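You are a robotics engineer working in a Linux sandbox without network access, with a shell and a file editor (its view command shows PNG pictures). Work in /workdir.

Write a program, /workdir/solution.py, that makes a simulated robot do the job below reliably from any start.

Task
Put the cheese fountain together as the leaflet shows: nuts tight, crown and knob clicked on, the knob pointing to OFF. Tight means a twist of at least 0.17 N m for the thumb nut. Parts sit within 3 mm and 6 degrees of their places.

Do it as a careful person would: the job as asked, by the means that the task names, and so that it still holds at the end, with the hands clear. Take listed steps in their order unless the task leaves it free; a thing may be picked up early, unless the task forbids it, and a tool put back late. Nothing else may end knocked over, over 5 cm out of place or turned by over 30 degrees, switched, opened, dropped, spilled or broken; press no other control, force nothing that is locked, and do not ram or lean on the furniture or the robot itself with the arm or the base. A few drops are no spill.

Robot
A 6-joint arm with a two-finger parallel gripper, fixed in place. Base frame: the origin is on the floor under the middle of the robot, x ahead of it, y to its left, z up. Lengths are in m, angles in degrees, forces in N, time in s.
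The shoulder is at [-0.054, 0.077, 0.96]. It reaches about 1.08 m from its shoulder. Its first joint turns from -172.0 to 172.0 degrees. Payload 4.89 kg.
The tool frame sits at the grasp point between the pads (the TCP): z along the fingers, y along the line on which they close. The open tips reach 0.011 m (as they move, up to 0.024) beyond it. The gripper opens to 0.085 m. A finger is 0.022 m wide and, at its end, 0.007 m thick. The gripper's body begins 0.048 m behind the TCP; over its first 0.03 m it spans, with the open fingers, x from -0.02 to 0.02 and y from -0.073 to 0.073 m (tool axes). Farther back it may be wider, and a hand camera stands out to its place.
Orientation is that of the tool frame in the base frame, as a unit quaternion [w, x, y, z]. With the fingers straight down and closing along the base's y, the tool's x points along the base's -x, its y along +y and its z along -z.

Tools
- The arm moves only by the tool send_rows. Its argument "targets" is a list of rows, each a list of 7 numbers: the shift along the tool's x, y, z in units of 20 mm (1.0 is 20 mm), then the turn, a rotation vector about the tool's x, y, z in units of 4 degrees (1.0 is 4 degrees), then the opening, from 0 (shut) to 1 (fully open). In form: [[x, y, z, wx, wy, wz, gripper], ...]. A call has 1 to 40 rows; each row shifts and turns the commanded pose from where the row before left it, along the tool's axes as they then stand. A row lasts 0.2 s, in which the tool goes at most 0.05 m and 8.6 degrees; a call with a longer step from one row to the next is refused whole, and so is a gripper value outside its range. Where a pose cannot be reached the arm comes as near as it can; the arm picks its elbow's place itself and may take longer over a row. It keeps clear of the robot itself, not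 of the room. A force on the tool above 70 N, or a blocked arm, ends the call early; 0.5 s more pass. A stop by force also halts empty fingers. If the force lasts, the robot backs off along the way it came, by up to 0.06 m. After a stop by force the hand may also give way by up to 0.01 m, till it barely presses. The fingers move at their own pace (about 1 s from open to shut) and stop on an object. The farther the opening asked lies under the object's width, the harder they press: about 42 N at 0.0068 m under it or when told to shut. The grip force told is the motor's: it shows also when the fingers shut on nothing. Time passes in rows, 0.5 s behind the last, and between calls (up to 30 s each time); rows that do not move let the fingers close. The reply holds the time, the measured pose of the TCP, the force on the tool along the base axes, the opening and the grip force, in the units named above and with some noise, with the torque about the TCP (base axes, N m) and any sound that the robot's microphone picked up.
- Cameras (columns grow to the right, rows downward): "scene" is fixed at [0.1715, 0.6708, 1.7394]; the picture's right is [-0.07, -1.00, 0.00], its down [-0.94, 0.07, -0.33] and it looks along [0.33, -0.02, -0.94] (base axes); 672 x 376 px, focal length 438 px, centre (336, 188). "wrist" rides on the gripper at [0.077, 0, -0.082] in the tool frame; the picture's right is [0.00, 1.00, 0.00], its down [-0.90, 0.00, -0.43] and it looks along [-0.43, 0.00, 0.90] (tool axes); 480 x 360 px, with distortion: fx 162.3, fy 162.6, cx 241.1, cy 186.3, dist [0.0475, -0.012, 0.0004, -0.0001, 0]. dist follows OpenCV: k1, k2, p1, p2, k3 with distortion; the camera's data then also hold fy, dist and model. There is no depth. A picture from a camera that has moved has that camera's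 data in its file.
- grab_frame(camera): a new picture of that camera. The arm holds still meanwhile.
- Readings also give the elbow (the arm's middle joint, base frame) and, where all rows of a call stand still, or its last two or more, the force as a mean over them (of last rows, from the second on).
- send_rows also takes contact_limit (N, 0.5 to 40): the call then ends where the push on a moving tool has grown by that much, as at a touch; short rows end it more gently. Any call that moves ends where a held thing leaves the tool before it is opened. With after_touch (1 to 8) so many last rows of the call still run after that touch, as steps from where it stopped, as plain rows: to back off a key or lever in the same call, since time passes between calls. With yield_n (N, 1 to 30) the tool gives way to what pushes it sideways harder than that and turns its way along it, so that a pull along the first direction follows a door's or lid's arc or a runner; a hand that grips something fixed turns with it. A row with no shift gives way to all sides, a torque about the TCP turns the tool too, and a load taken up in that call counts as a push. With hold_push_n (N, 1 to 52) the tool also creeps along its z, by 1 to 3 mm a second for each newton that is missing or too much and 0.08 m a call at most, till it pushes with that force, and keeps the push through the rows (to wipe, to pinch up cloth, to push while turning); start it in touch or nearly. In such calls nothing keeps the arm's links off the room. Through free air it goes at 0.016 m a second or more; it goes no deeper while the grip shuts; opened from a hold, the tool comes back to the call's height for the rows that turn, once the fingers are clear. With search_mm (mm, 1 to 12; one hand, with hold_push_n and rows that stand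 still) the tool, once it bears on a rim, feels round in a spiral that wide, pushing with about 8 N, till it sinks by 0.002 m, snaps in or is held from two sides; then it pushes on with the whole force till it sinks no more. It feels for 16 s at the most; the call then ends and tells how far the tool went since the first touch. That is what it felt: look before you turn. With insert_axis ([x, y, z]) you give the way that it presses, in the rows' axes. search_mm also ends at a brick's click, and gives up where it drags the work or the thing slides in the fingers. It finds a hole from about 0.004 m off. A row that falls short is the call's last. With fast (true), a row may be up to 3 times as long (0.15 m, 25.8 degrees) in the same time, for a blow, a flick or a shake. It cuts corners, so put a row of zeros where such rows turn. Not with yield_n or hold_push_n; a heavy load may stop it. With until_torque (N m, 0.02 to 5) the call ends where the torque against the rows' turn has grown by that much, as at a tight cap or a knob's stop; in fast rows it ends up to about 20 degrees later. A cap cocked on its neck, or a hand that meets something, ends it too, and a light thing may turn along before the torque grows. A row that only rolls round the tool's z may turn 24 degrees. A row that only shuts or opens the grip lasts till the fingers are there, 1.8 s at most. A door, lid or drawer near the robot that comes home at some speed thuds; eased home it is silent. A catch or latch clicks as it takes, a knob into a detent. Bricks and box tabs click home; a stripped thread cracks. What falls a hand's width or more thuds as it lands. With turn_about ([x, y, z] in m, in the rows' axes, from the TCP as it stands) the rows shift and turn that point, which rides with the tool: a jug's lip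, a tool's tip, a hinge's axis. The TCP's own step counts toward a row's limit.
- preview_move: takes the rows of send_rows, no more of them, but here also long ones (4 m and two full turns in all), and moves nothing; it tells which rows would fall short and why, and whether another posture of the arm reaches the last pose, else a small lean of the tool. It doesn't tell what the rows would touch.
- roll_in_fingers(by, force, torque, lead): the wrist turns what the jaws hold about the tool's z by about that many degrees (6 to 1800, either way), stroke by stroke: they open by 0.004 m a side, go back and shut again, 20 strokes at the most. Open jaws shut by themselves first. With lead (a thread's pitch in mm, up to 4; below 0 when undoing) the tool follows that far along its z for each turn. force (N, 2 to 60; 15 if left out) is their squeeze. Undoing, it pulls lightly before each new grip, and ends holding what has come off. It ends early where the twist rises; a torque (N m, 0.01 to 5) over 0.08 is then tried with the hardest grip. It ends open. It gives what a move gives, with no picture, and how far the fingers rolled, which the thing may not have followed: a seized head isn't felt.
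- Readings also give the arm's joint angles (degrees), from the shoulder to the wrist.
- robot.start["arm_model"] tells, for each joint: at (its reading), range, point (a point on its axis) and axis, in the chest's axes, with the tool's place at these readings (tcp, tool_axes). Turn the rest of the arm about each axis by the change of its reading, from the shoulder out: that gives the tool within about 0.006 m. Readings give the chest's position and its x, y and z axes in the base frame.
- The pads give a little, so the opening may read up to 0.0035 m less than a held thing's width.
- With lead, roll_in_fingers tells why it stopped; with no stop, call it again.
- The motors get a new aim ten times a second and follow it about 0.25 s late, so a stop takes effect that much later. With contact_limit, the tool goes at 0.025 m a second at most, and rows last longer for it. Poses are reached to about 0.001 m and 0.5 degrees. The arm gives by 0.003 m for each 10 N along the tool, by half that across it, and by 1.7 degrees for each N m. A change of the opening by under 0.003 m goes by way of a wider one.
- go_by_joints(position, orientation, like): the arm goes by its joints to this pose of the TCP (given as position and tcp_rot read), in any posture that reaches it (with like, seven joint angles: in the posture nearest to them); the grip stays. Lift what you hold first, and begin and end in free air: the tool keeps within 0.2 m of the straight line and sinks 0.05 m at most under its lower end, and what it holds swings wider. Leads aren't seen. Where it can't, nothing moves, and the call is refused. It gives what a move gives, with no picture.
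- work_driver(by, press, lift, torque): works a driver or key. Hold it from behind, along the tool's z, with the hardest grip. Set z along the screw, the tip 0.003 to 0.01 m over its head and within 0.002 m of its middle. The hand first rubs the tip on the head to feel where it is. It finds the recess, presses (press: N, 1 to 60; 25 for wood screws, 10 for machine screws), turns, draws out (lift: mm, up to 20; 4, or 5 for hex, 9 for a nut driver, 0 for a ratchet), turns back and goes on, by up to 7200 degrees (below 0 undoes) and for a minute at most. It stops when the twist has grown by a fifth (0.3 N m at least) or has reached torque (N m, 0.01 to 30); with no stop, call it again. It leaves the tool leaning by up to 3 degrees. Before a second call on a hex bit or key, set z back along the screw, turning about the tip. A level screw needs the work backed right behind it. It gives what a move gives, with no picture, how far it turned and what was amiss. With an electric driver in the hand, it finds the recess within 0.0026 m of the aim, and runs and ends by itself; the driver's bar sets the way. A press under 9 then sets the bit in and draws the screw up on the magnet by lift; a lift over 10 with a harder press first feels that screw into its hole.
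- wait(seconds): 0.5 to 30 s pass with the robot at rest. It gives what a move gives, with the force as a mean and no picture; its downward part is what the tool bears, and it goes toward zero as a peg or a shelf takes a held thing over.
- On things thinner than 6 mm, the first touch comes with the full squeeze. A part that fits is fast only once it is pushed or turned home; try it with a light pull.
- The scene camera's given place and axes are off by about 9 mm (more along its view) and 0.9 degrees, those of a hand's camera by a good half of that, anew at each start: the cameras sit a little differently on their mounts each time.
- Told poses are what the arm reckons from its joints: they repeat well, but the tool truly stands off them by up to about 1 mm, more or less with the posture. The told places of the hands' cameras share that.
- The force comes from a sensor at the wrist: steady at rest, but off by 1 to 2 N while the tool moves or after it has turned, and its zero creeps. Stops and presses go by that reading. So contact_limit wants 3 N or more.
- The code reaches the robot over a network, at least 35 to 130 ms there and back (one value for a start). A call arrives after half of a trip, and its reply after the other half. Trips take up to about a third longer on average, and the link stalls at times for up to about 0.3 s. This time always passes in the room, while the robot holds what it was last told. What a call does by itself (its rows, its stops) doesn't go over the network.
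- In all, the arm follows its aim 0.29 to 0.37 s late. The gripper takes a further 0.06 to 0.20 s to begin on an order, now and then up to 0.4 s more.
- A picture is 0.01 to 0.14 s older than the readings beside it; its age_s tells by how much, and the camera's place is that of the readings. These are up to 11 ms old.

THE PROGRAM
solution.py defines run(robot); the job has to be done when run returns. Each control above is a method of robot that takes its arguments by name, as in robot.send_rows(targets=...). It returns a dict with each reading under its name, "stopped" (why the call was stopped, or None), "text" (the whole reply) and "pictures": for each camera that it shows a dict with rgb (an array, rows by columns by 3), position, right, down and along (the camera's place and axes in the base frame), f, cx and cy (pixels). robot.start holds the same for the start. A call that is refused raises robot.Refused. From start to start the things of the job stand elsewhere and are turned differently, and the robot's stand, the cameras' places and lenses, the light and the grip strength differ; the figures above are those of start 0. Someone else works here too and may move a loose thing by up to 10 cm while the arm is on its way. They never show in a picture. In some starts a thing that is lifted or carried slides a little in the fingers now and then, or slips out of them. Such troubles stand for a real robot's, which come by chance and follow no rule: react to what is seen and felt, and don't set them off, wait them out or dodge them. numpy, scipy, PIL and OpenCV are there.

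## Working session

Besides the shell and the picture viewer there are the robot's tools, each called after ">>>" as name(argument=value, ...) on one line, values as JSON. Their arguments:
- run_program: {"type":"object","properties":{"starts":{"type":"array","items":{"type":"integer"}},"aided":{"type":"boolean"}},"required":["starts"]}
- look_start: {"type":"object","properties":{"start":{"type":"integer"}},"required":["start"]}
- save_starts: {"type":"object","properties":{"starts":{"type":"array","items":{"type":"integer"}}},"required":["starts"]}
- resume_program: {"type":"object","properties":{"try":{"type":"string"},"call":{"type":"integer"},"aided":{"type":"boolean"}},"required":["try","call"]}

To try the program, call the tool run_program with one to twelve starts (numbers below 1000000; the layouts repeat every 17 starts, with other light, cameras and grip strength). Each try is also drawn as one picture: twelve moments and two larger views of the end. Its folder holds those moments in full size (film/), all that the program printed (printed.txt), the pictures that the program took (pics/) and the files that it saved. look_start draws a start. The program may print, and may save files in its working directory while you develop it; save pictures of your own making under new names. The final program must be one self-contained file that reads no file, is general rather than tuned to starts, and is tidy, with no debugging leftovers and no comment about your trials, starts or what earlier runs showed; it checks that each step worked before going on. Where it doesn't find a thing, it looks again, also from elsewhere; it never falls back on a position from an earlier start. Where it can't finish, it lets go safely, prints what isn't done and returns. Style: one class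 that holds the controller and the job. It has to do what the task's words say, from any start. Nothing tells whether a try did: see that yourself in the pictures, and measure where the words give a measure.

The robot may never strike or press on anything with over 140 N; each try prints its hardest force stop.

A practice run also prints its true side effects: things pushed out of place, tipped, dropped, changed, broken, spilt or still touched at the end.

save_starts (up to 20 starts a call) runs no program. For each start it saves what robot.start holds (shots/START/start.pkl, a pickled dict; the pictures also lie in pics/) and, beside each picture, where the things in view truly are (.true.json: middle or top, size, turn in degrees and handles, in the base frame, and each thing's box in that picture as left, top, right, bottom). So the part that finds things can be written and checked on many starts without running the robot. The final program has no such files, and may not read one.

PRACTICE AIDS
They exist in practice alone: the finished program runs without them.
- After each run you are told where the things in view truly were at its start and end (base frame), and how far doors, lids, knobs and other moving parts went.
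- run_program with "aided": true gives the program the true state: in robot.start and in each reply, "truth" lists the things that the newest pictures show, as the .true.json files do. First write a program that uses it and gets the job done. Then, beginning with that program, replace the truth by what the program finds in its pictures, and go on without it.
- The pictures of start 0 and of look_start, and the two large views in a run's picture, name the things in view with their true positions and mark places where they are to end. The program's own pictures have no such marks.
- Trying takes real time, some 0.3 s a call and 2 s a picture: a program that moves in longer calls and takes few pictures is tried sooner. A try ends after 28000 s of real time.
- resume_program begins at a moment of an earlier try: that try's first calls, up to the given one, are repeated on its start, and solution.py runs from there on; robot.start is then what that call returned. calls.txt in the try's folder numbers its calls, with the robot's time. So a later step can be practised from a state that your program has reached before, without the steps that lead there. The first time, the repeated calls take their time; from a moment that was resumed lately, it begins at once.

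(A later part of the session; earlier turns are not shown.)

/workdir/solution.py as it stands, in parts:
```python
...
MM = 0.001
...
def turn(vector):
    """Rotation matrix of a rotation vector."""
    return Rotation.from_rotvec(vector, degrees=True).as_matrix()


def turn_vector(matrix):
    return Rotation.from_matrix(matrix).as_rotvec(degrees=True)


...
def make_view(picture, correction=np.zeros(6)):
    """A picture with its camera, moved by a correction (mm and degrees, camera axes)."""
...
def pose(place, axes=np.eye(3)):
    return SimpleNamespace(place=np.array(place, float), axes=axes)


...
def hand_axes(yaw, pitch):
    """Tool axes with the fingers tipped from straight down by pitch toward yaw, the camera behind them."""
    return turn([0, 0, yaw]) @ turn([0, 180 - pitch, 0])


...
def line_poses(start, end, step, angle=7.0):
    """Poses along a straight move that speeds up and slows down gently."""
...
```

>>> run_program(starts=[1,3,5,8,10,14,15,16], aided=true)

```text
start 1: the program ran to its end; ended at 29 s after 19 calls; force stops 0; side effects: none; picture: runs/005_start1/film.png
truly, at the start (base frame, m): fountain base middle [0.465, 0.67, 0.789], turned -45.0 degrees; auger middle [0.676, 0.517, 0.839], turned -76.0 degrees; fountain tower middle [0.747, 0.656, 0.824], turned 21.0 degrees; large fountain tier middle [0.361, 0.852, 0.758], turned -133.0 degrees; medium fountain tier middle [0.199, 0.75, 0.756], turned -63.0 degrees; small fountain tier middle [0.275, 0.631, 0.755], turned -50.0 degrees; auger bearing middle [0.607, 0.434, 0.757], turned 99.0 degrees; thumb nut middle [0.513, 0.396, 0.751], turned -112.0 degrees; thumb nut middle [0.383, 0.481, 0.751], turned -3.0 degrees; fountain crown middle [0.545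, 0.508, 0.753], turned -41.0 degrees; heat knob middle [0.339, 0.561, 0.749], turned -136.0 degrees
truly, at the end (base frame, m): fountain base middle [0.465, 0.67, 0.789], turned -45.0 degrees; auger middle [0.676, 0.517, 0.839], turned -76.0 degrees; fountain tower middle [0.747, 0.656, 0.824], turned 21.0 degrees; large fountain tier middle [0.361, 0.852, 0.758], turned -133.0 degrees; medium fountain tier middle [0.199, 0.75, 0.756], turned -63.0 degrees; small fountain tier middle [0.275, 0.631, 0.755], turned -50.0 degrees; auger bearing middle [0.607, 0.434, 0.757], turned 99.0 degrees; thumb nut middle [0.513, 0.396, 0.751], turned -112.0 degrees; thumb nut middle [0.383, 0.481, 0.751], turned -3.0 degrees; fountain crown middle [0.545, 0.508, 0.753], turned -41.0 degrees; heat knob middle [0.339, 0.561, 0.749], turned -136.0 degrees; auger rest middle [0.676, 0.517, 0.754], turned -76.0 degrees; hot dip cup middle [0.6, 0.31, 0.774], turned 5.0 degrees; mild dip cup middle [0.665, 0.367, 0.774], turned 105.0 degrees; mild dip cup middle [0.723, 0.436, 0.774], turned 55.0 degrees; fountain leaflet middle [0.616, 0.943, 0.873], turned -46.0 degrees
truly, parts that move: mini oven timer dial turns from 0 (shut) to 270 (open) degrees: 0 at the start, 0 to 0 on the way, 0 at the end; mini oven temperature dial turns from 0 (shut) to 270 (open) degrees: 0 at the start, 0 to 0 on the way, 0 at the end
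[(array([0.49412711, 0.70687562, 0.74      ]), np.float64(0.5995719912744539)), (array([0.49402484, 0.70687333, 0.74      ]), np.float64(0.5993776282597145)), (array([0.49407913, 0.70681567, 0.74      ]), np.float64(0.5992585340577254))]
44
err [ 0.  -0.3  0.3] [0. 0. 0.] None [ 0.317 86.289] 86.3 [0.1, 0.2, -0.5]
err [-0.21  0.08 -0.5 ] [-0.02 -0.08  0.09] None [0.138 6.192] 6.1 [1.4, -1.7, -2.8]
   mount [ 76.47  -0.35 -81.94] [-20.03 -19.79  88.43]
err [-0.13 -0.23  0.1 ] [-0.07  0.32 -0.13] None [ 0.195 -9.21 ] -9.1 [1.0, -1.7, -2.9]
   mount [ 76.64  -0.14 -82.02] [-19.96 -19.93  88.43]
err [-0.28 -0.    0.5 ] [-0.05 -0.29  0.08] None [ 0.25  -7.581] -7.7 [0.6, -2.5, -2.8]
   mount [ 76.22  -0.22 -82.15] [-20.03 -19.99  88.46]
err [ 0.28  0.86 -0.2 ] [ 0.    0.18 -0.15] None [ 0.163 71.164] 71.3 [-0.9, 2.1, 2.1]
   mount [ 7.702e+01  2.000e-02 -8.221e+01] [-20.04 -19.95  88.32]
err [-0.53 -1.06 -0.1 ] [ 0.1  -0.31  0.08] None [ 0.161 67.103] 67.1 [0.2, 0.3, 0.1]
   mount [ 76.41  -0.11 -82.  ] [-20.02 -19.88  88.47]
err [-0.31  0.5  -0.5 ] [-0.05 -0.02  0.11] None [ 0.206 14.954] 14.9 [1.1, -2.7, -2.6]
   mount [ 76.22  -0.4  -81.79] [-20.   -20.    88.44]
err [ 0.11 -0.62  1.1 ] [0.05 0.41 0.12] None [  0.17 -11.21] -11.3 [2.4, -3.1, -4.6]
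   mount [ 76.59  -0.17 -82.26] [-19.89 -19.98  88.51]
err [-0.96 -0.28  0.5 ] [-0.13  0.04 -0.3 ] None [  0.154 -93.957] -93.6 [3.7, -4.4, -6.7]
   mount [ 7.722e+01 -6.000e-02 -8.235e+01] [-19.93 -20.02  88.45]
err [ 0.47  0.07 -0.6 ] [ 0.16 -0.33  0.25] None [   0.192 -143.607] -143.8 [4.5, -4.8, -7.3]
   mount [ 77.2    0.18 -82.22] [-19.97 -20.04  88.43]
(array([-3.06000907e+00,  2.41903612e+00,  8.14997454e+00,  3.23131663e-01,
       -3.92523968e-03, -4.09566427e-01]), 325)

start 3: the program ran to its end; ended at 29 s after 19 calls; force stops 0; side effects: none; picture: runs/005_start3/film.png
truly, at the start (base frame, m): fountain base middle [0.465, 0.741, 0.789], turned -45.0 degrees; auger middle [0.648, 0.671, 0.839], turned -71.0 degrees; fountain tower middle [0.783, 0.756, 0.824], turned -145.0 degrees; large fountain tier middle [0.369, 0.939, 0.758], turned -45.0 degrees; medium fountain tier middle [0.224, 0.852, 0.756], turned -65.0 degrees; small fountain tier middle [0.285, 0.701, 0.755], turned -46.0 degrees; auger bearing middle [0.476, 0.523, 0.757], turned 81.0 degrees; thumb nut middle [0.622, 0.498, 0.751], turned 57.0 degrees; thumb nut middle [0.335, 0.582, 0.751], turned -83.0 degrees; fountain crown middle [0.59, 0.601, 0.753], turned -48.0 degrees; heat knob middle [0.556, 0.489, 0.749], turned 14.0 degrees
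truly, at the end (base frame, m): fountain base middle [0.465, 0.741, 0.789], turned -45.0 degrees; fountain tower middle [0.783, 0.756, 0.824], turned -145.0 degrees; large fountain tier middle [0.369, 0.939, 0.758], turned -45.0 degrees; medium fountain tier middle [0.224, 0.852, 0.756], turned -65.0 degrees; small fountain tier middle [0.285, 0.701, 0.755], turned -46.0 degrees; auger bearing middle [0.476, 0.523, 0.757], turned 81.0 degrees; thumb nut middle [0.622, 0.498, 0.751], turned 57.0 degrees; thumb nut middle [0.335, 0.582, 0.751], turned -83.0 degrees; fountain crown middle [0.59, 0.601, 0.753], turned -48.0 degrees; heat knob middle [0.556, 0.489, 0.749], turned 14.0 degrees; fountain leaflet middle [0.608, 0.959, 0.873], turned -46.0 degrees; hot dip cup middle [0.599, 0.381, 0.774], turned 5.0 degrees; mild dip cup middle [0.665, 0.438, 0.774], turned 105.0 degrees; mild dip cup middle [0.723, 0.507, 0.774], turned 55.0 degrees
[(array([0.4944634 , 0.77116769, 0.74      ]), np.float64(0.5452120522981522)), (array([0.49451788, 0.77112411, 0.74      ]), np.float64(0.5448021420301258)), (array([0.49452846, 0.77122393, 0.74      ]), np.float64(0.5441806442370978))]
46
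err [ 0.4 -0.1 -0.1] [0. 0. 0.] None [ 0.255 83.087] 83.1 [0.0, 0.0, 0.0]
err [ 0.2  -0.35  0.2 ] [-0.07 -0.13 -0.17] None [0.088 6.998] 7.2 [-0.5, 0.5, -2.0]
   mount [ 76.53   0.11 -82.85] [-19.94 -19.95  88.42]
err [ 0.02  0.5  -0.6 ] [ 0.    0.28 -0.01] None [ 0.146 -7.221] -7.1 [-0.1, 1.2, -1.8]
   mount [ 76.78   0.38 -82.28] [-20.   -20.05  88.38]
err [-0.25 -0.04  0.1 ] [0.01 0.1  0.01] None [ 0.198 -5.91 ] -5.9 [0.6, 1.2, -1.1]
   mount [ 76.56   0.29 -82.61] [-20.13 -20.05  88.29]
err [ 0.03  0.4  -0.2 ] [ 0.11 -0.3   0.15] None [ 0.113 73.043] 73.0 [0.1, -0.3, 1.4]
   mount [ 7.731e+01 -8.000e-02 -8.273e+01] [-20.03 -19.97  88.37]
err [ 0.34 -0.02  0.6 ] [0.   0.06 0.04] None [ 0.109 66.999] 67.0 [0.4, -0.4, -0.1]
   mount [ 76.76   0.48 -82.43] [-19.95 -19.99  88.42]
err [-0.68 -0.06 -0.4 ] [ 0.03 -0.12 -0.16] None [ 0.153 14.817] 15.0 [1.0, 0.8, -1.1]
   mount [ 76.19   0.42 -82.21] [-20.09 -19.99  88.34]
err [ 1.28 -0.52  0.9 ] [-0.09  0.17  0.08] None [  0.12  -11.331] -11.6 [-0.1, 1.4, -2.9]
   mount [ 76.68   0.2  -82.26] [-20.07 -19.97  88.25]
err [-0.53 -0.27 -0.2 ] [0.04 0.17 0.17] None [  0.103 -92.432] -92.6 [-0.2, 1.6, -4.4]
   mount [ 7.629e+01  6.000e-02 -8.248e+01] [-19.88 -19.96  88.35]
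err [ 0.18  1.03 -0.3 ] [ 0.29 -0.42 -0.37] None [ 1.41000e-01 -1.42791e+02] -142.3 [0.0, 1.1, -4.9]
   mount [ 76.58  -0.51 -82.45] [-20.06 -19.91  88.34]
(array([-1.17015429,  1.71944923, -1.99348478, -0.18005673, -0.4719422 ,
       -0.33133926]), 373)

start 5: the program ran to its end; ended at 27 s after 19 calls; force stops 0; side effects: none; picture: runs/005_start5/film.png
truly, at the start (base frame, m): fountain base middle [0.43, 0.64, 0.789], turned -44.0 degrees; auger middle [0.641, 0.481, 0.839], turned -46.0 degrees; fountain tower middle [0.775, 0.631, 0.824], turned 70.0 degrees; large fountain tier middle [0.331, 0.835, 0.758], turned -45.0 degrees; medium fountain tier middle [0.135, 0.677, 0.756], turned 43.0 degrees; small fountain tier middle [0.245, 0.605, 0.755], turned -45.0 degrees; auger bearing middle [0.558, 0.411, 0.757], turned 126.0 degrees; thumb nut middle [0.364, 0.444, 0.751], turned -11.0 degrees; thumb nut middle [0.611, 0.578, 0.751], turned 146.0 degrees; fountain crown middle [0.522, 0.502, 0.753], turned -27.0 degrees; heat knob middle [0.472, 0.3, 0.749], turned -40.0 degrees; mini oven timer dial middle [-0.061, 0.899, 1.03], turned to 0.0 degrees (shut 0.0, open 270.0); mini oven temperature dial middle [-0.061, 0.899, 1.166], turned to 0.0 degrees (shut 0.0, open 270.0)
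truly, at the end (base frame, m): fountain base middle [0.43, 0.64, 0.789], turned -44.0 degrees; auger middle [0.641, 0.481, 0.839], turned -46.0 degrees; fountain tower middle [0.775, 0.631, 0.824], turned 70.0 degrees; large fountain tier middle [0.331, 0.835, 0.758], turned -45.0 degrees; medium fountain tier middle [0.135, 0.677, 0.756], turned 43.0 degrees; small fountain tier middle [0.245, 0.605, 0.755], turned -45.0 degrees; auger bearing middle [0.558, 0.411, 0.757], turned 126.0 degrees; thumb nut middle [0.364, 0.444, 0.751], turned -11.0 degrees; thumb nut middle [0.611, 0.578, 0.751], turned 146.0 degrees; fountain crown middle [0.522, 0.502, 0.753], turned -27.0 degrees; heat knob middle [0.472, 0.3, 0.749], turned -40.0 degrees; auger rest middle [0.641, 0.481, 0.754], turned -46.0 degrees; hot dip cup middle [0.564, 0.274, 0.774], turned 5.0 degrees; mild dip cup middle [0.63, 0.332, 0.774], turned 105.0 degrees; fountain leaflet middle [0.557, 0.874, 0.873], turned -45.0 degrees; mild dip cup middle [0.688, 0.401, 0.774], turned 55.0 degrees
truly, parts that move: mini oven timer dial turns from 0 (shut) to 270 (open) degrees: 0 at the start, 0 to 0 on the way, 0 at the end; mini oven temperature dial turns from 0 (shut) to 270 (open) degrees: 0 at the start, 0 to 0 on the way, 0 at the end
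[(array([0.43893096, 0.6592032 , 0.74      ]), np.float64(0.5523616256045485)), (array([0.43898027, 0.65914237, 0.74      ]), np.float64(0.5520600756414373)), (array([0.43898973, 0.65926726, 0.74      ]), np.float64(0.5518607383978207))]
46
err [ 0.   0.  -0.1] [0. 0. 0.] None [ 0.226 78.061] 78.1 [0.1, 0.5, -0.3]
err [-0.17 -0.08  0.3 ] [-0.05  0.12 -0.16] None [0.197 4.856] 5.0 [1.7, 1.8, -1.7]
   mount [ 7.728e+01  3.000e-02 -8.247e+01] [-19.95 -20.01  88.31]
err [0.75 0.27 0.1 ] [-0.23 -0.07  0.06] None [  0.254 -12.307] -12.3 [2.6, 2.2, -1.7]
   mount [ 77.57   0.37 -82.54] [-20.   -20.08  88.32]
err [-1.02  0.32  0.8 ] [0.25 0.09 0.07] None [  0.314 -10.223] -10.1 [3.1, 2.2, -1.9]
   mount [ 76.32   0.15 -82.62] [-19.97 -19.97  88.29]
err [ 0.67  0.36 -0.4 ] [ 0.04 -0.17 -0.11] None [ 0.223 68.269] 68.4 [-1.1, 0.3, 1.6]
   mount [ 77.22  -0.61 -82.32] [-20.13 -19.94  88.37]
err [-0.62 -0.66 -0.4 ] [-0.2   0.06 -0.11] None [ 0.224 67.129] 67.3 [0.8, 0.8, 0.0]
   mount [ 7.687e+01  1.000e-02 -8.269e+01] [-20.07 -20.    88.39]
err [-0.24 -0.29  0.3 ] [0.36 0.09 0.14] None [ 0.273 15.056] 15.0 [2.6, 1.8, -2.2]
   mount [ 76.52   0.54 -82.46] [-19.97 -20.03  88.26]
err [0.01 0.35 0.4 ] [-0.11  0.02 -0.1 ] None [  0.232 -11.155] -11.1 [3.7, 2.3, -2.9]
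   mount [ 76.89   0.5  -82.63] [-19.92 -20.01  88.28]
err [0.5 0.1 0.8] [-0.03 -0.29  0.01] None [  0.215 -96.339] -96.2 [4.8, 3.3, -4.3]
   mount [ 76.57   0.66 -82.36] [-19.93 -20.03  88.38]
err [-0.49 -0.21 -0.2 ] [-0.03  0.23  0.1 ] None [   0.255 -144.97 ] -145.1 [5.6, 3.6, -4.7]
   mount [ 7.636e+01  2.000e-02 -8.270e+01] [-19.94 -19.82  88.34]
(array([ 2.70869782, -0.4734064 ,  1.37367474, -0.053107  , -0.41155306,
        0.3135349 ]), 199)

start 8: the program ran to its end; ended at 29 s after 19 calls; force stops 0; side effects: none; picture: runs/005_start8/film.png
truly, at the start (base frame, m): fountain base middle [0.571, 0.705, 0.789], turned -45.0 degrees; auger middle [0.726, 0.521, 0.839], turned -45.0 degrees; fountain tower middle [0.843, 0.648, 0.824], turned -119.0 degrees; large fountain tier middle [0.487, 0.904, 0.758], turned -142.0 degrees; medium fountain tier middle [0.317, 0.811, 0.756], turned 65.0 degrees; small fountain tier middle [0.388, 0.663, 0.755], turned -38.0 degrees; auger bearing middle [0.541, 0.48, 0.757], turned 173.0 degrees; thumb nut middle [0.431, 0.598, 0.751], turned -139.0 degrees; thumb nut middle [0.466, 0.533, 0.751], turned 62.0 degrees; fountain crown middle [0.702, 0.603, 0.753], turned -47.0 degrees; heat knob middle [0.607, 0.468, 0.749], turned -137.0 degrees; hot dip cup middle [0.706, 0.345, 0.774], turned 5.0 degrees; tasting spoon middle [0.81, 0.272, 0.793], turned -45.0 degrees; tasting spoon middle [0.837, 0.245, 0.793], turned -45.0 degrees; tasting spoon middle [0.863, 0.218, 0.793], turned -45.0 degrees; mild dip cup middle [0.771, 0.402, 0.774], turned 105.0 degrees
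truly, at the end (base frame, m): fountain base middle [0.571, 0.705, 0.789], turned -45.0 degrees; auger middle [0.726, 0.521, 0.839], turned -45.0 degrees; fountain tower middle [0.843, 0.648, 0.824], turned -119.0 degrees; large fountain tier middle [0.487, 0.904, 0.758], turned -142.0 degrees; medium fountain tier middle [0.317, 0.811, 0.756], turned 65.0 degrees; small fountain tier middle [0.388, 0.663, 0.755], turned -38.0 degrees; auger bearing middle [0.541, 0.48, 0.757], turned 173.0 degrees; thumb nut middle [0.431, 0.598, 0.751], turned -139.0 degrees; thumb nut middle [0.466, 0.533, 0.751], turned 62.0 degrees; fountain crown middle [0.702, 0.603, 0.753], turned -47.0 degrees; heat knob middle [0.607, 0.468, 0.749], turned -137.0 degrees; auger rest middle [0.726, 0.521, 0.754], turned -45.0 degrees; hot dip cup middle [0.706, 0.345, 0.774], turned 5.0 degrees; mild dip cup middle [0.771, 0.402, 0.774], turned 105.0 degrees; mild dip cup middle [0.829, 0.472, 0.774], turned 55.0 degrees
truly, parts that move: mini oven timer dial turns from 0 (shut) to 270 (open) degrees: 0 at the start, 0 to 0 on the way, 0 at the end; mini oven temperature dial turns from 0 (shut) to 270 (open) degrees: 0 at the start, 0 to 0 on the way, 0 at the end
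[(array([0.60718459, 0.72833505, 0.74      ]), np.float64(0.5682647945301914)), (array([0.60712881, 0.72827085, 0.74      ]), np.float64(0.5670062528075626)), (array([0.6070737 , 0.72820604, 0.74      ]), np.float64(0.5653390349407192))]
46
err [-0.2  0.   0.3] [0. 0. 0.] None [0.267 5.657] 5.7 [-0.1, 0.1, -0.5]
err [-0.53  0.19 -0.8 ] [-0.06  0.12 -0.05] None [ 0.069 -1.625] -1.5 [-0.5, -0.4, 1.7]
   mount [ 77.7    0.26 -81.7 ] [-19.96 -19.99  88.36]
err [0.7  0.14 0.8 ] [-0.17  0.08  0.07] None [  0.1   -14.942] -15.1 [-0.6, 0.7, 1.0]
   mount [ 77.69   0.42 -81.45] [-19.99 -20.    88.33]
err [-0.37  0.09  0.3 ] [ 0.09 -0.37 -0.05] None [  0.15  -12.275] -12.2 [-0.7, 0.4, 0.6]
   mount [ 77.49   0.33 -81.26] [-19.98 -19.94  88.44]
err [ 0.71 -0.37 -0.1 ] [-0.01  0.09  0.14] None [ 0.068 65.534] 65.4 [0.2, 0.2, -0.9]
   mount [ 78.38   0.39 -81.54] [-19.91 -20.    88.42]
err [-0.18  0.81  0.6 ] [ 0.26 -0.06 -0.14] None [ 0.111 57.727] 58.0 [-0.2, -0.1, -0.4]
   mount [ 78.05   0.52 -81.59] [-20.02 -20.02  88.44]
err [ 0.6  -0.13  0.1 ] [-0.31  0.08  0.15] None [0.155 7.379] 7.3 [-0.5, 0.6, 0.6]
   mount [ 77.43   0.44 -81.1 ] [-19.93 -20.07  88.43]
err [-0.44 -0.29 -0.2 ] [ 0.17  0.23 -0.01] None [  0.121 -20.436] -20.5 [-0.2, 0.8, 2.1]
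   mount [ 7.785e+01 -1.000e-02 -8.142e+01] [-19.97 -20.03  88.29]
err [ 0.15 -0.34  0.5 ] [-0.29 -0.31 -0.09] None [ 6.50000e-02 -1.00254e+02] -100.0 [-0.7, 0.7, 3.4]
   mount [ 77.85  -0.3  -81.37] [-20.01 -20.04  88.4 ]
err [-0.64  1.06  0.3 ] [ 0.07  0.36 -0.02] None [ 1.21000e-01 -1.51672e+02] -151.7 [-0.4, -0.1, 4.0]
   mount [ 78.26  -0.15 -81.74] [-19.95 -20.04  88.33]
(array([-0.74374361,  7.65083289, -7.70442213, -0.80845511, -0.55042496,
       -0.02550357]), 433)

start 10: the program ran to its end; ended at 27 s after 19 calls; force stops 0; side effects: none; picture: runs/005_start10/film.png
truly, at the start (base frame, m): fountain base middle [0.488, 0.746, 0.789], turned -48.0 degrees; auger middle [0.671, 0.615, 0.839], turned -48.0 degrees; fountain tower middle [0.766, 0.714, 0.824], turned -148.0 degrees; large fountain tier middle [0.338, 0.903, 0.758], turned -44.0 degrees; medium fountain tier middle [0.185, 0.812, 0.756], turned -165.0 degrees; small fountain tier middle [0.26, 0.697, 0.755], turned -46.0 degrees; auger bearing middle [0.347, 0.601, 0.757], turned 82.0 degrees; thumb nut middle [0.619, 0.667, 0.751], turned -117.0 degrees; thumb nut middle [0.494, 0.495, 0.751], turned 140.0 degrees; fountain crown middle [0.562, 0.571, 0.753], turned 73.0 degrees; heat knob middle [0.533, 0.448, 0.749], turned 76.0 degrees
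truly, at the end (base frame, m): fountain base middle [0.488, 0.746, 0.789], turned -48.0 degrees; auger middle [0.671, 0.615, 0.839], turned -48.0 degrees; fountain tower middle [0.766, 0.714, 0.824], turned -148.0 degrees; large fountain tier middle [0.338, 0.903, 0.758], turned -44.0 degrees; medium fountain tier middle [0.185, 0.812, 0.756], turned -165.0 degrees; small fountain tier middle [0.26, 0.697, 0.755], turned -46.0 degrees; auger bearing middle [0.347, 0.601, 0.757], turned 82.0 degrees; thumb nut middle [0.619, 0.667, 0.751], turned -117.0 degrees; thumb nut middle [0.494, 0.495, 0.751], turned 140.0 degrees; fountain crown middle [0.562, 0.571, 0.753], turned 73.0 degrees; heat knob middle [0.533, 0.448, 0.749], turned 76.0 degrees; auger rest middle [0.671, 0.615, 0.754], turned -48.0 degrees; hot dip cup middle [0.6, 0.38, 0.774], turned 5.0 degrees; mild dip cup middle [0.665, 0.438, 0.774], turned 105.0 degrees; mild dip cup middle [0.723, 0.507, 0.774], turned 55.0 degrees; fountain leaflet middle [0.613, 1.003, 0.873], turned -42.0 degrees
truly, parts that move: mini oven timer dial turns from 0 (shut) to 270 (open) degrees: 0 at the start, 0 to 0 on the way, 0 at the end; mini oven temperature dial turns from 0 (shut) to 270 (open) degrees: 0 at the start, 0 to 0 on the way, 0 at the end
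[(array([0.50472174, 0.75438416, 0.74      ]), np.float64(0.5669509666920465)), (array([0.5046484 , 0.75436331, 0.74      ]), np.float64(0.5667686672997523)), (array([0.50470307, 0.75431165, 0.74      ]), np.float64(0.5666173062970987))]
42
err [-0.4 -0.1 -0.4] [0. 0. 0.] None [ 0.242 61.472] 61.4 [-0.5, -0.7, 0.3]
err [0.16 0.01 0.  ] [-0.12 -0.2  -0.03] None [ 0.095 10.314] 10.4 [0.2, -2.2, 0.1]
   mount [ 7.745e+01  6.000e-02 -8.236e+01] [-20.07 -20.12  88.4 ]
err [ 0.45  0.19 -1.1 ] [0.26 0.51 0.05] None [ 0.162 -4.17 ] -4.3 [1.1, -1.5, -0.5]
   mount [ 76.97  -0.1  -82.1 ] [-19.97 -20.12  88.34]
err [-0.1   0.06  0.3 ] [-0.41 -0.25  0.1 ] None [ 0.214 -3.412] -3.7 [1.2, -1.5, 1.3]
   mount [ 7.691e+01  3.000e-02 -8.220e+01] [-19.95 -20.04  88.34]
err [-0.53  0.16 -0.5 ] [ 0.29 -0.32 -0.19] None [ 0.129 75.998] 76.1 [-0.5, 1.0, 2.6]
   mount [ 77.12  -0.09 -82.44] [-20.07 -20.04  88.34]
err [-0.41 -0.04  1.5 ] [ 0.27  0.13 -0.1 ] None [ 0.107 70.512] 70.7 [-0.3, 0.5, 0.8]
   mount [ 76.86  -0.2  -82.36] [-19.93 -20.1   88.42]
err [ 0.25  0.42 -0.5 ] [-0.05  0.05 -0.12] None [ 0.151 17.677] 17.8 [1.6, -1.4, 0.3]
   mount [ 76.38   0.23 -82.32] [-19.95 -20.02  88.34]
err [-0.06 -1.43  0.3 ] [-0.23  0.04  0.29] None [ 0.118 -7.923] -8.3 [1.1, -3.0, -0.8]
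   mount [ 77.11  -0.11 -82.18] [-20.   -20.02  88.37]
err [ 0.88  0.44 -0.5 ] [ 0.03  0.01 -0.1 ] None [  0.117 -89.377] -89.3 [1.5, -4.3, -3.2]
   mount [ 76.31   0.5  -82.31] [-19.78 -19.91  88.42]
err [-0.72 -0.12 -0.3 ] [-0.24  0.09 -0.07] None [   0.147 -139.373] -139.2 [2.2, -5.2, -3.1]
   mount [ 76.49   0.16 -82.38] [-19.87 -19.87  88.46]
(array([-0.43841892,  5.75912737,  1.10162266,  0.03142505,  0.11694644,
        0.26431804]), 383)

start 14: the program ran to its end; ended at 29 s after 19 calls; force stops 0; side effects: none; picture: runs/005_start14/film.png
truly, at the start (base frame, m): fountain base middle [0.373, 0.7, 0.789], turned -45.0 degrees; auger middle [0.485, 0.497, 0.839], turned -10.0 degrees; fountain tower middle [0.529, 0.641, 0.824], turned 44.0 degrees; large fountain tier middle [0.244, 0.907, 0.758], turned -45.0 degrees; medium fountain tier middle [0.143, 0.804, 0.756], turned -45.0 degrees; small fountain tier middle [0.173, 0.652, 0.755], turned -36.0 degrees; auger bearing middle [0.433, 0.399, 0.757], turned -133.0 degrees; thumb nut middle [0.265, 0.565, 0.751], turned 109.0 degrees; thumb nut middle [0.079, 0.727, 0.751], turned 79.0 degrees; fountain crown middle [0.296, 0.468, 0.753], turned -64.0 degrees; heat knob middle [0.37, 0.431, 0.749], turned -168.0 degrees
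truly, at the end (base frame, m): fountain base middle [0.373, 0.7, 0.789], turned -45.0 degrees; auger middle [0.485, 0.497, 0.839], turned -10.0 degrees; fountain tower middle [0.529, 0.641, 0.824], turned 44.0 degrees; large fountain tier middle [0.244, 0.907, 0.758], turned -45.0 degrees; medium fountain tier middle [0.143, 0.804, 0.756], turned -45.0 degrees; small fountain tier middle [0.173, 0.652, 0.755], turned -36.0 degrees; auger bearing middle [0.433, 0.399, 0.757], turned -133.0 degrees; thumb nut middle [0.265, 0.565, 0.751], turned 109.0 degrees; thumb nut middle [0.079, 0.727, 0.751], turned 79.0 degrees; fountain crown middle [0.296, 0.468, 0.753], turned -64.0 degrees; heat knob middle [0.37, 0.431, 0.749], turned -168.0 degrees; auger rest middle [0.485, 0.497, 0.754], turned -10.0 degrees; hot dip cup middle [0.493, 0.345, 0.774], turned 5.0 degrees; mild dip cup middle [0.559, 0.403, 0.774], turned 105.0 degrees; mild dip cup middle [0.617, 0.472, 0.774], turned 55.0 degrees
[(array([0.39377608, 0.71443889, 0.74      ]), np.float64(0.6371677884112718)), (array([0.39379938, 0.71445827, 0.74      ]), np.float64(0.6370474788141355)), (array([0.39380151, 0.71441708, 0.74      ]), np.float64(0.6365128801901763))]
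46
err [ 0.  -0.1  0.3] [0. 0. 0.] None [ 0.253 90.054] 90.0 [-0.4, -0.3, -0.3]
err [-0.02  0.18 -0.3 ] [ 0.03 -0.1   0.2 ] None [ 0.17  11.146] 11.0 [-1.0, -0.2, 0.2]
   mount [ 77.2   -0.29 -82.07] [-19.99 -20.03  88.43]
err [-0.39 -0.37  0.2 ] [-0.01  0.02 -0.03] None [ 0.243 -5.444] -5.5 [-0.7, 1.4, 1.4]
   mount [ 77.28  -0.43 -82.43] [-20.07 -19.99  88.34]
err [-0.26 -0.31 -0.3 ] [ 0.13 -0.08 -0.12] None [ 0.301 -4.493] -4.4 [-0.1, 1.5, 2.9]
   mount [ 76.82  -0.19 -82.33] [-19.93 -19.94  88.39]
err [ 0.52 -0.27  0.1 ] [-0.29  0.29 -0.24] None [ 0.211 74.819] 75.1 [0.1, 1.1, 0.0]
   mount [ 76.99  -0.45 -82.31] [-19.94 -19.96  88.42]
err [-0.67  0.01 -0.3 ] [ 0.18 -0.18  0.31] None [ 0.181 72.86 ] 72.6 [0.0, 1.0, 1.4]
   mount [ 76.65  -0.29 -82.47] [-19.9  -19.9   88.39]
err [ 0.21 -0.53  0.4 ] [-0.01  0.18 -0.41] None [ 0.228 19.724] 20.1 [0.1, 1.3, 3.3]
   mount [ 7.661e+01  5.000e-02 -8.235e+01] [-20.03 -19.96  88.35]
err [-0.24  0.21 -0.6 ] [ 0.11 -0.13  0.38] None [ 0.191 -5.606] -6.0 [0.8, 0.2, 0.8]
   mount [ 7.686e+01 -4.000e-02 -8.232e+01] [-19.99 -19.96  88.41]
err [ 0.16 -0.84  0.7 ] [-0.23  0.17 -0.34] None [  0.198 -89.9  ] -89.6 [-0.9, -0.6, -0.1]
   mount [ 76.53   0.57 -82.42] [-20.01 -20.05  88.43]
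err [-0.73  0.26  0.1 ] [ 0.15 -0.21  0.33] None [   0.226 -138.476] -138.7 [-0.8, -0.8, -0.1]
   mount [ 76.99   0.76 -81.88] [-19.98 -20.16  88.42]
(array([-4.75640941, -0.05481857, -3.30128698,  0.06999222, -0.10005868,
       -0.17309279]), 257)

start 15: the program ran to its end; ended at 27 s after 19 calls; force stops 0; side effects: none; picture: runs/005_start15/film.png
truly, at the start (base frame, m): fountain base middle [0.465, 0.67, 0.789], turned -45.0 degrees; auger middle [0.562, 0.527, 0.839], turned -42.0 degrees; fountain tower middle [0.708, 0.575, 0.824], turned -49.0 degrees; large fountain tier middle [0.363, 0.866, 0.758], turned -55.0 degrees; medium fountain tier middle [0.206, 0.757, 0.756], turned 50.0 degrees; small fountain tier middle [0.277, 0.607, 0.755], turned -48.0 degrees; auger bearing middle [0.734, 0.681, 0.757], turned -175.0 degrees; thumb nut middle [0.381, 0.484, 0.751], turned -131.0 degrees; thumb nut middle [0.485, 0.407, 0.751], turned -160.0 degrees; fountain crown middle [0.608, 0.43, 0.753], turned -140.0 degrees; heat knob middle [0.522, 0.47, 0.749], turned -64.0 degrees; hot dip cup middle [0.6, 0.31, 0.774], turned 5.0 degrees
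truly, at the end (base frame, m): fountain base middle [0.465, 0.67, 0.789], turned -45.0 degrees; auger middle [0.562, 0.527, 0.839], turned -42.0 degrees; fountain tower middle [0.708, 0.575, 0.824], turned -49.0 degrees; large fountain tier middle [0.363, 0.866, 0.758], turned -55.0 degrees; medium fountain tier middle [0.206, 0.757, 0.756], turned 50.0 degrees; small fountain tier middle [0.277, 0.607, 0.755], turned -48.0 degrees; auger bearing middle [0.734, 0.681, 0.757], turned -175.0 degrees; thumb nut middle [0.381, 0.484, 0.751], turned -131.0 degrees; thumb nut middle [0.485, 0.407, 0.751], turned -160.0 degrees; fountain crown middle [0.608, 0.43, 0.753], turned -140.0 degrees; heat knob middle [0.522, 0.47, 0.749], turned -64.0 degrees; auger rest middle [0.562, 0.527, 0.754], turned -42.0 degrees; hot dip cup middle [0.6, 0.31, 0.774], turned 5.0 degrees; mild dip cup middle [0.665, 0.367, 0.774], turned 105.0 degrees; mild dip cup middle [0.723, 0.436, 0.774], turned 55.0 degrees
truly, parts that move: mini oven timer dial turns from 0 (shut) to 270 (open) degrees: 0 at the start, 0 to 0 on the way, 0 at the end
[(array([0.46688411, 0.69686007, 0.74      ]), np.float64(0.6259280988415264)), (array([0.46694936, 0.69684068, 0.74      ]), np.float64(0.6257678146524293)), (array([0.4669039, 0.6968028, 0.74     ]), np.float64(0.6254770779952646))]
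46
err [-0.3  0.   0. ] [ 0.11  0.   -0.  ] None [ 0.349 21.102] 21.1 [0.0, 0.4, -0.5]
err [ 0.47 -0.14 -0.1 ] [ 0.04 -0.08 -0.31] None [0.158 5.036] 5.4 [-2.0, 2.9, 1.2]
   mount [ 77.07   0.48 -82.46] [-19.94 -20.    88.46]
err [ 0.5   0.31 -0.2 ] [-0.17  0.32  0.35] None [  0.213 -10.866] -11.2 [-2.5, 3.3, 1.5]
   mount [ 7.713e+01 -2.000e-02 -8.220e+01] [-19.94 -20.08  88.46]
err [-0.77 -0.23  0.8 ] [-0.09 -0.02 -0.32] None [ 0.27  -8.972] -8.7 [-3.8, 5.5, 1.2]
   mount [ 76.5    0.39 -82.33] [-19.85 -20.02  88.41]
err [ 1.31 -0.39 -0.8 ] [ 0.29 -0.12  0.15] None [ 0.181 69.592] 69.3 [1.7, -1.2, -0.8]
   mount [ 76.99  -0.16 -82.24] [-20.02 -20.11  88.39]
err [-0.58  0.89 -0.2 ] [-0.21 -0.05 -0.11] None [ 0.184 66.349] 66.6 [0.0, 0.7, -0.2]
   mount [ 77.09  -0.2  -82.34] [-20.04 -20.08  88.41]
err [ 0.6  -0.85  0.7 ] [ 0.14  0.16 -0.05] None [ 0.231 14.366] 14.4 [-3.9, 5.6, 1.0]
   mount [ 76.69   0.34 -82.21] [-19.86 -20.02  88.37]
err [-0.54 -0.01 -0.8 ] [ 0.1  -0.27  0.11] None [  0.193 -11.937] -12.0 [-3.4, 5.3, 2.1]
   mount [ 7.698e+01 -4.000e-02 -8.228e+01] [-19.97 -19.96  88.47]
err [ 0.75  0.24 -0.3 ] [-0.07  0.22  0.17] None [  0.173 -95.388] -95.6 [-5.1, 6.3, 2.5]
   mount [ 76.71   0.42 -82.35] [-20.   -19.97  88.5 ]
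err [-0.44  0.33 -0.1 ] [-0.11 -0.02 -0.02] None [   0.214 -144.795] -144.8 [-4.5, 5.7, 2.9]
   mount [ 77.05   0.19 -82.32] [-19.95 -20.02  88.41]
(array([ 4.22935563, -2.03147101, -8.05381832, -0.36696156, -0.01645369,
        0.27521398]), 302)

start 16: the program ran to its end; ended at 27 s after 19 calls; force stops 0; side effects: none; picture: runs/005_start16/film.png
truly, at the start (base frame, m): fountain base middle [0.36, 0.65, 0.789], turned -46.0 degrees; auger middle [0.529, 0.427, 0.839], turned -63.0 degrees; fountain tower middle [0.639, 0.562, 0.824], turned -111.0 degrees; large fountain tier middle [0.26, 0.841, 0.758], turned -36.0 degrees; medium fountain tier middle [0.11, 0.73, 0.756], turned -44.0 degrees; small fountain tier middle [0.218, 0.545, 0.755], turned -44.0 degrees; auger bearing middle [0.523, 0.574, 0.757], turned -141.0 degrees; thumb nut middle [0.393, 0.457, 0.751], turned 167.0 degrees; thumb nut middle [0.325, 0.44, 0.751], turned -138.0 degrees; fountain crown middle [0.47, 0.494, 0.753], turned -62.0 degrees; heat knob middle [0.444, 0.388, 0.749], turned 117.0 degrees; hot dip cup middle [0.493, 0.275, 0.774], turned 5.0 degrees; mild dip cup middle [0.559, 0.332, 0.774], turned 105.0 degrees; tasting spoon middle [0.597, 0.202, 0.793], turned -45.0 degrees; tasting spoon middle [0.624, 0.175, 0.793], turned -45.0 degrees; tasting spoon middle [0.651, 0.148, 0.793], turned -45.0 degrees
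truly, at the end (base frame, m): fountain base middle [0.36, 0.65, 0.789], turned -46.0 degrees; auger middle [0.529, 0.427, 0.839], turned -63.0 degrees; fountain tower middle [0.639, 0.562, 0.824], turned -111.0 degrees; large fountain tier middle [0.26, 0.841, 0.758], turned -36.0 degrees; medium fountain tier middle [0.11, 0.73, 0.756], turned -44.0 degrees; small fountain tier middle [0.218, 0.545, 0.755], turned -44.0 degrees; thumb nut middle [0.393, 0.457, 0.751], turned 167.0 degrees; thumb nut middle [0.325, 0.44, 0.751], turned -138.0 degrees; fountain crown middle [0.47, 0.494, 0.753], turned -62.0 degrees; heat knob middle [0.444, 0.388, 0.749], turned 117.0 degrees; auger rest middle [0.529, 0.427, 0.754], turned -63.0 degrees; hot dip cup middle [0.493, 0.275, 0.774], turned 5.0 degrees; mild dip cup middle [0.559, 0.332, 0.774], turned 105.0 degrees; fountain leaflet middle [0.51, 0.901, 0.873], turned -49.0 degrees; mild dip cup middle [0.617, 0.401, 0.774], turned 55.0 degrees
[(array([0.3868555, 0.6833839, 0.74     ]), np.float64(0.5539478131725584)), (array([0.38677727, 0.68330408, 0.74      ]), np.float64(0.5528088240283399)), (array([0.38676427, 0.68340515, 0.74      ]), np.float64(0.5526574043141674))]
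44
err [ 0.2 -0.2  0.1] [0. 0. 0.] None [ 0.313 18.952] 18.9 [0.5, 0.6, 0.4]
err [-0.63  0.58  0.4 ] [-0.27 -0.05 -0.02] None [ 0.195 12.562] 12.7 [-0.1, -1.4, -2.3]
   mount [ 77.13  -0.17 -82.12] [-19.98 -20.03  88.39]
err [ 0.44  0.06 -1.1 ] [0.36 0.11 0.15] None [ 0.273 -4.954] -5.2 [0.4, -1.1, -1.7]
   mount [ 77.28  -0.18 -82.23] [-19.93 -20.03  88.32]
err [-0.01 -0.01 -0.  ] [-0.13  0.11 -0.16] None [ 0.334 -4.103] -4.0 [0.8, -0.3, -1.4]
   mount [ 76.73  -0.13 -82.24] [-19.99 -19.97  88.35]
err [ 0.15 -0.25 -0.4 ] [ 0.29 -0.04 -0.02] None [ 0.242 75.31 ] 75.3 [-0.8, 1.2, 0.8]
   mount [ 76.96  -0.27 -82.12] [-19.97 -20.04  88.43]
err [-0.66  0.23 -1.3 ] [-0.13  0.06  0.16] None [ 0.204 74.894] 74.9 [-0.2, -0.2, 0.5]
   mount [ 76.84  -0.12 -82.04] [-20.   -20.12  88.39]
err [ 0.66 -0.51  0.3 ] [-0.04 -0.13 -0.14] None [ 0.251 21.472] 21.6 [0.7, -0.3, -1.5]
   mount [ 7.666e+01 -6.000e-02 -8.212e+01] [-19.96 -20.    88.42]
err [0.08 0.07 0.4 ] [-0.08  0.02  0.08] None [ 0.212 -3.621] -3.7 [1.4, -1.1, -3.5]
   mount [ 77.23   0.26 -82.23] [-19.87 -20.01  88.42]
err [-0.59 -0.08  0.3 ] [-0.01 -0.02  0.05] None [  0.228 -89.109] -89.2 [0.9, -2.3, -3.9]
   mount [ 77.12   0.09 -82.01] [-20.04 -19.99  88.38]
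err [-0.16 -0.14 -1.1 ] [ 0.01 -0.11  0.25] None [   0.252 -136.994] -137.2 [1.1, -2.7, -5.3]
   mount [ 76.83   0.4  -82.15] [-20.   -20.03  88.45]
(array([-1.28608998,  5.71380306, -0.76389841,  0.2864362 , -0.26159249,
       -0.26665843]), 352)
```

```bash
cd /workdir/dev; cat > e5.py <<'EOF'
np.set_printoptions(precision=2,suppress=True,linewidth=200)
def run(robot):
    st={}
    def take(o,tag=''):
        q=o['tcp_rot']; st['t']=pose(o['position'],Rotation.from_quat([*q[1:],q[0]]).as_matrix()); st['o']=o
        if tag: print(tag,o['t'],(st['t'].place-G.place)*1000,turn_vector(st['t'].axes@G.axes.T),o.get('mean force',o['force']),o['stopped'] or '')
    take(robot.start)
    def go(end,tag,n=1):
        P=[st['t']]+line_poses(st['t'],end,0.045,8)+[end]*n
        take(robot.send_rows(targets=[[*map(float,(b.place-a.place)@a.axes/0.02),*map(float,turn_vector(a.axes.T@b.axes)/4),0.3] for a,b in zip(P,P[1:])]),tag)
    def rel(d,tag,n=2,**k):
        take(robot.send_rows(targets=[[*map(float,np.array(d)@st['t'].axes/20),0,0,0,0.3]]+[[0]*6+[0.3]]*n,**k),tag)
    def cam():
        v=make_view(robot.grab_frame(camera='wrist')['pictures']['wrist']); print('   cam',(v.place-G.place)*1000,(v.place-st['t'].place)@G.axes*1000,turn_vector(G.axes.T@v.axes))
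    G=pose([0.44,0.53,0.85],hand_axes(45,0))
    go(pose([0.44,0.53,1.0],G.axes),'')
    go(G,'go');cam()
    for i in range(2): take(robot.wait(seconds=0.5),'wait');cam()
    for i in range(3): rel([0,0,0],'zero')
    for i in range(4): go(G,'fix')
    cam()
    for i in range(4): rel([0.3,0,0],'x+.3')
    for i in range(4): rel([-0.3,0,0],'x-.3')
    for i in range(3): rel([0,0,-1],'z-1')
    G=pose([0.44,0.53,0.767],hand_axes(45,0));go(G,'go')
    for i in range(7): rel([0,0,-1],'z-1')
    for i in range(3): rel([0,0,0],'zero')
    for i in range(4): rel([0,0,1],'z+1')
    rel([0,0,10],'z+10')
    take(robot.send_rows(targets=[[0,0,0.05,0,0,0,0.3]]*20,contact_limit=3),'touch')
    rel([0,0,0],'zero')
    rel([0,0,10],'z+10')
    take(robot.send_rows(targets=[[0,0,0.25,0,0,0,0.3]]*4,contact_limit=4),'touch')
    print(st['o']['text'])
    rel([0,0,30],'')
EOF
cd ..; cat dev/p[1-4]_*.py dev/e5.py > solution.py
```

```text
(no output)
```

>>> run_program(starts=[0], aided=true)

```text
start 0: the program ran to its end; ended at 58 s after 47 calls; force stops 0; side effects: none; picture: runs/006_start0/film.png
truly, at the start (base frame, m): fountain base middle [0.465, 0.741, 0.789], turned -45.0 degrees; auger middle [0.667, 0.576, 0.839], turned -48.0 degrees; fountain tower middle [0.698, 0.658, 0.824], turned -42.0 degrees; large fountain tier middle [0.387, 0.94, 0.758], turned -45.0 degrees; medium fountain tier middle [0.265, 0.866, 0.756], turned -44.0 degrees; small fountain tier middle [0.279, 0.708, 0.755], turned -46.0 degrees; auger bearing middle [0.584, 0.477, 0.757], turned 8.0 degrees; thumb nut middle [0.494, 0.497, 0.751], turned 20.0 degrees; thumb nut middle [0.494, 0.563, 0.751], turned 146.0 degrees; fountain crown middle [0.583,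 0.628, 0.753], turned -60.0 degrees; heat knob middle [0.383, 0.575, 0.749], turned -103.0 degrees
truly, at the end (base frame, m): fountain base middle [0.465, 0.741, 0.789], turned -45.0 degrees; auger middle [0.667, 0.576, 0.839], turned -48.0 degrees; fountain tower middle [0.698, 0.658, 0.824], turned -42.0 degrees; large fountain tier middle [0.387, 0.94, 0.758], turned -45.0 degrees; medium fountain tier middle [0.265, 0.866, 0.756], turned -44.0 degrees; small fountain tier middle [0.279, 0.708, 0.755], turned -46.0 degrees; auger bearing middle [0.584, 0.477, 0.757], turned 8.0 degrees; thumb nut middle [0.494, 0.497, 0.751], turned 20.0 degrees; thumb nut middle [0.494, 0.563, 0.751], turned 146.0 degrees; fountain crown middle [0.583, 0.628, 0.753], turned -60.0 degrees; heat knob middle [0.383, 0.575, 0.749], turned -103.0 degrees; hot dip cup middle [0.6, 0.38, 0.774], turned 5.0 degrees; auger rest middle [0.667, 0.576, 0.754], turned -48.0 degrees; mild dip cup middle [0.665, 0.438, 0.774], turned 105.0 degrees; mild dip cup middle [0.723, 0.507, 0.774], turned 55.0 degrees; tasting spoon middle [0.704, 0.308, 0.793], turned -45.0 degrees
0.86] 
x-.3 23.9 [-0.5  0.3 -0.3] [-0.17 -0.19 -0.08] [2.42, -0.03, -0.81] 
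x-.3 25.2 [-0.5  0.3 -0.3] [-0.17 -0.19 -0.08] [2.53, -0.09, -0.99] 
z-1 26.6 [-0.5  0.3 -0.3] [-0.17 -0.19 -0.08] [2.41, -0.07, -1.11] 
z-1 27.8 [-0.5  0.4 -2.3] [-0.17 -0.19 -0.08] [2.49, 0.18, -1.11] 
z-1 29.1 [-0.4  0.4 -3.2] [-0.17 -0.19 -0.08] [2.45, -0.39, -0.98] 
go 30.8 [-0.5 -0.2  0.7] [0.34 0.39 0.39] [2.5, 0.2, -0.6] 
z-1 32.0 [-0.4 -0.1 -0.3] [0.34 0.39 0.39] [2.76, 0.14, -0.58] 
z-1 33.3 [-0.3 -0.2 -1.3] [0.29 0.49 0.39] [2.43, 0.17, -1.05] 
z-1 34.5 [-0.4 -0.2 -2.2] [0.29 0.49 0.39] [2.87, -0.17, -0.91] 
z-1 35.8 [-0.7 -0.1 -3.3] [0.29 0.49 0.39] [3.1, 0.36, -0.73] 
z-1 37.1 [-0.7 -0.1 -3.4] [0.27 0.24 0.39] [2.82, 0.38, 1.32] 
z-1 38.3 [-0.7  0.  -3.5] [0.27 0.24 0.39] [2.14, -0.19, 3.86] 
z-1 39.6 [-0.7  0.  -3.5] [0.17 0.19 0.39] [1.67, -0.61, 6.01] 
zero 40.9 [-0.7  0.  -3.5] [0.17 0.19 0.39] [1.65, -0.72, 6.18] 
zero 42.1 [-0.7  0.  -3.5] [0.17 0.19 0.39] [1.6, -0.75, 6.21] 
zero 43.4 [-0.7  0.  -3.5] [0.17 0.19 0.39] [1.59, -0.75, 6.18] 
z+1 44.6 [-0.7  0.  -3.5] [0.27 0.24 0.39] [2.21, -0.44, 4.07] 
z+1 45.9 [-0.7  0.  -3.5] [0.27 0.24 0.39] [2.8, 0.01, 1.97] 
z+1 47.2 [-0.7 -0.1 -3.4] [0.34 0.39 0.39] [3.03, 0.27, -0.25] 
z+1 48.5 [-0.5  0.  -2.4] [0.34 0.39 0.39] [2.67, 0.13, -1.12] 
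z+10 49.7 [-0.7 -0.3  6.8] [0.34 0.39 0.39] [2.36, 0.1, -1.51] 
touch 53.0 [-1.   0.  -3.6] [0.34 0.39 0.39] [-0.1, -0.9, 0.6] stopped in row 13: the force on the tool changed by as much as was asked; the commanded pose now lies on the row's line, as far along as the tool got
zero 54.2 [-0.9  0.1 -3.6] [0.34 0.39 0.39] [0.23, -0.17, 0.77] 
z+10 55.5 [-0.7  0.   6.2] [0.34 0.39 0.39] [0.47, -0.03, 0.75] 
touch 56.9 [-0.7 -0.1 -3.2] [0.34 0.39 0.39] [-1.4, -0.1, 1.6] stopped in row 4: the force on the tool changed by as much as was asked; the commanded pose now lies on the row's line, as far along as the tool got
t: 56.9
position: [0.4393, 0.5299, 0.7638]
tcp_rot: [-0.002, -0.386, 0.923, 0.004]
force: [-1.4, -0.1, 1.6]
wrist_torque: [-0.01, -0.1, 0.02]
grip_width: 0.0252
grasp_force: 0.1
joint angles: [42.4, 39.1, 0.0, 97.4, 136.4, 89.5, -3.0]
elbow: [0.2531, 0.186, 1.2902]
joints allow a turn about the tool's z of: [170.0, -170.0]
chest position: [-0.0001, 0.0001, 0.96]
chest axes: [[1.0, 0.0, 0.0], [0.0, 1.0, 0.0], [0.0, 0.0, 1.0]]
stopped in row 4: the force on the tool changed by as much as was asked; the commanded pose now lies on the row's line, as far along as the tool got
```

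```bash
cd /workdir; head -22 runs/006_start0/printed.txt
```

```text
go 4.8 [-0.4  0.2  0.5] [-0.11 -0.04 -0.23] [2.3, 0.0, -0.8] 
   cam [-55.5 -54.5  82.9] [ 77.64   0.28 -82.4 ] [-19.92 -20.02  88.48]
wait 5.9 [-0.4  0.2  0.7] [-0.11 -0.04 -0.23] [2.35, -0.05, -0.84] 
   cam [-55.4 -54.5  83. ] [ 77.57   0.21 -82.3 ] [-19.93 -20.03  88.48]
wait 7.0 [-0.4  0.2  0.6] [-0.11 -0.04 -0.23] [2.34, -0.2, -0.93] 
   cam [-55.4 -54.5  83. ] [ 77.57   0.21 -82.4 ] [-19.93 -20.03  88.48]
zero 8.3 [-0.4  0.2  0.6] [-0.11 -0.04 -0.23] [2.26, -0.32, -1.08] 
zero 9.5 [-0.4  0.2  0.6] [-0.11 -0.04 -0.23] [2.24, -0.38, -1.17] 
zero 10.8 [-0.4  0.2  0.6] [-0.11 -0.04 -0.23] [2.28, -0.25, -1.14] 
fix 11.8 [-0.4  0.3 -0.6] [-0.11 -0.04  0.28] [2.1, 0.5, -1.0] 
fix 12.9 [ 0.6 -1.   0.7] [ 0.38  0.28 -0.08] [2.5, 0.7, -0.8] 
fix 14.0 [ 0.6  0.4 -0.4] [-0.17 -0.19 -0.08] [2.8, 0.3, -0.9] 
fix 15.0 [-0.5  0.5 -0.4] [-0.17 -0.19 -0.08] [2.5, 0.2, -1.2] 
   cam [-55.6 -54.   82. ] [ 77.5    0.42 -82.4 ] [-19.85 -20.1   88.37]
x+.3 16.4 [-0.4  0.5 -0.4] [-0.17 -0.19 -0.08] [2.26, 0.36, -1.11] 
x+.3 17.6 [-0.4  0.5 -0.4] [-0.17 -0.19 -0.08] [2.21, 0.34, -1.17] 
x+.3 18.9 [ 0.6  0.3 -0.5] [-0.17 -0.19 -0.08] [2.23, 0.09, -0.66] 
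x+.3 20.1 [ 0.6  0.3 -0.5] [-0.17 -0.19 -0.08] [2.12, 0.15, -0.59] 
x-.3 21.4 [ 0.6  0.3 -0.5] [-0.17 -0.19 -0.08] [2.12, 0.05, -0.72] 
x-.3 22.7 [ 0.6  0.3 -0.5] [-0.17 -0.19 -0.08] [2.09, 0.01, -0.86] 
x-.3 23.9 [-0.5  0.3 -0.3] [-0.17 -0.19 -0.08] [2.42, -0.03, -0.81] 
x-.3 25.2 [-0.5  0.3 -0.3] [-0.17 -0.19 -0.08] [2.53, -0.09, -0.99] 
```

```bash
cd /workdir/dev; cat > e6.py <<'EOF'
import pickle
def run(robot):
    st={};log=[]
    def take(o):
        q=o['tcp_rot']; st['t']=pose(o['position'],Rotation.from_quat([*q[1:],q[0]]).as_matrix()); st['o']=o
    take(robot.start); st['c']=st['t']
    def go(end,tag,n=1,**k):
        P=[st['c']]+line_poses(st['c'],end,0.045,8)+[end]*n; st['c']=end
        take(robot.send_rows(targets=[[*map(float,(b.place-a.place)@a.axes/0.02),*map(float,turn_vector(a.axes.T@b.axes)/4),0.3] for a,b in zip(P,P[1:])],**k))
        v=make_view(robot.grab_frame(camera='wrist')['pictures']['wrist'])
        log.append((tag,end.place,end.axes,st['t'].place,st['t'].axes,v.place,v.axes,st['o']['stopped'],st['o']['force'],st['o']['joint angles']))
    rng=np.random.default_rng(0)
    G=pose([0.44,0.66,1.0],hand_axes(55,40))
    go(G,'go')
    for i in range(12): go(pose(G.place,hand_axes(55+0.15*i,40)),'yaw')
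    for i in range(12): go(pose(G.place,hand_axes(55,40+0.15*i)),'pitch')
    for i in range(20): go(pose(G.place+rng.uniform(-1.5,1.5,3)*MM,G.axes),'pos')
    for i in range(30): go(pose(G.place,turn(rng.uniform(-1,1,3))@G.axes),'rot')
    for i in range(8): go(pose(G.place+rng.uniform(-1.5,1.5,3)*MM,turn(rng.uniform(-1,1,3))@G.axes),'contact',contact_limit=20)
    for i in range(8): go(pose(G.place+rng.uniform(-1.5,1.5,3)*MM,turn(rng.uniform(-1,1,3))@G.axes),'yield',yield_n=20)
    pickle.dump(log,open('log.pkl','wb'))
EOF
cd ..; cat dev/p[1-4]_*.py dev/e6.py > solution.py
```

```text
(no output)
```

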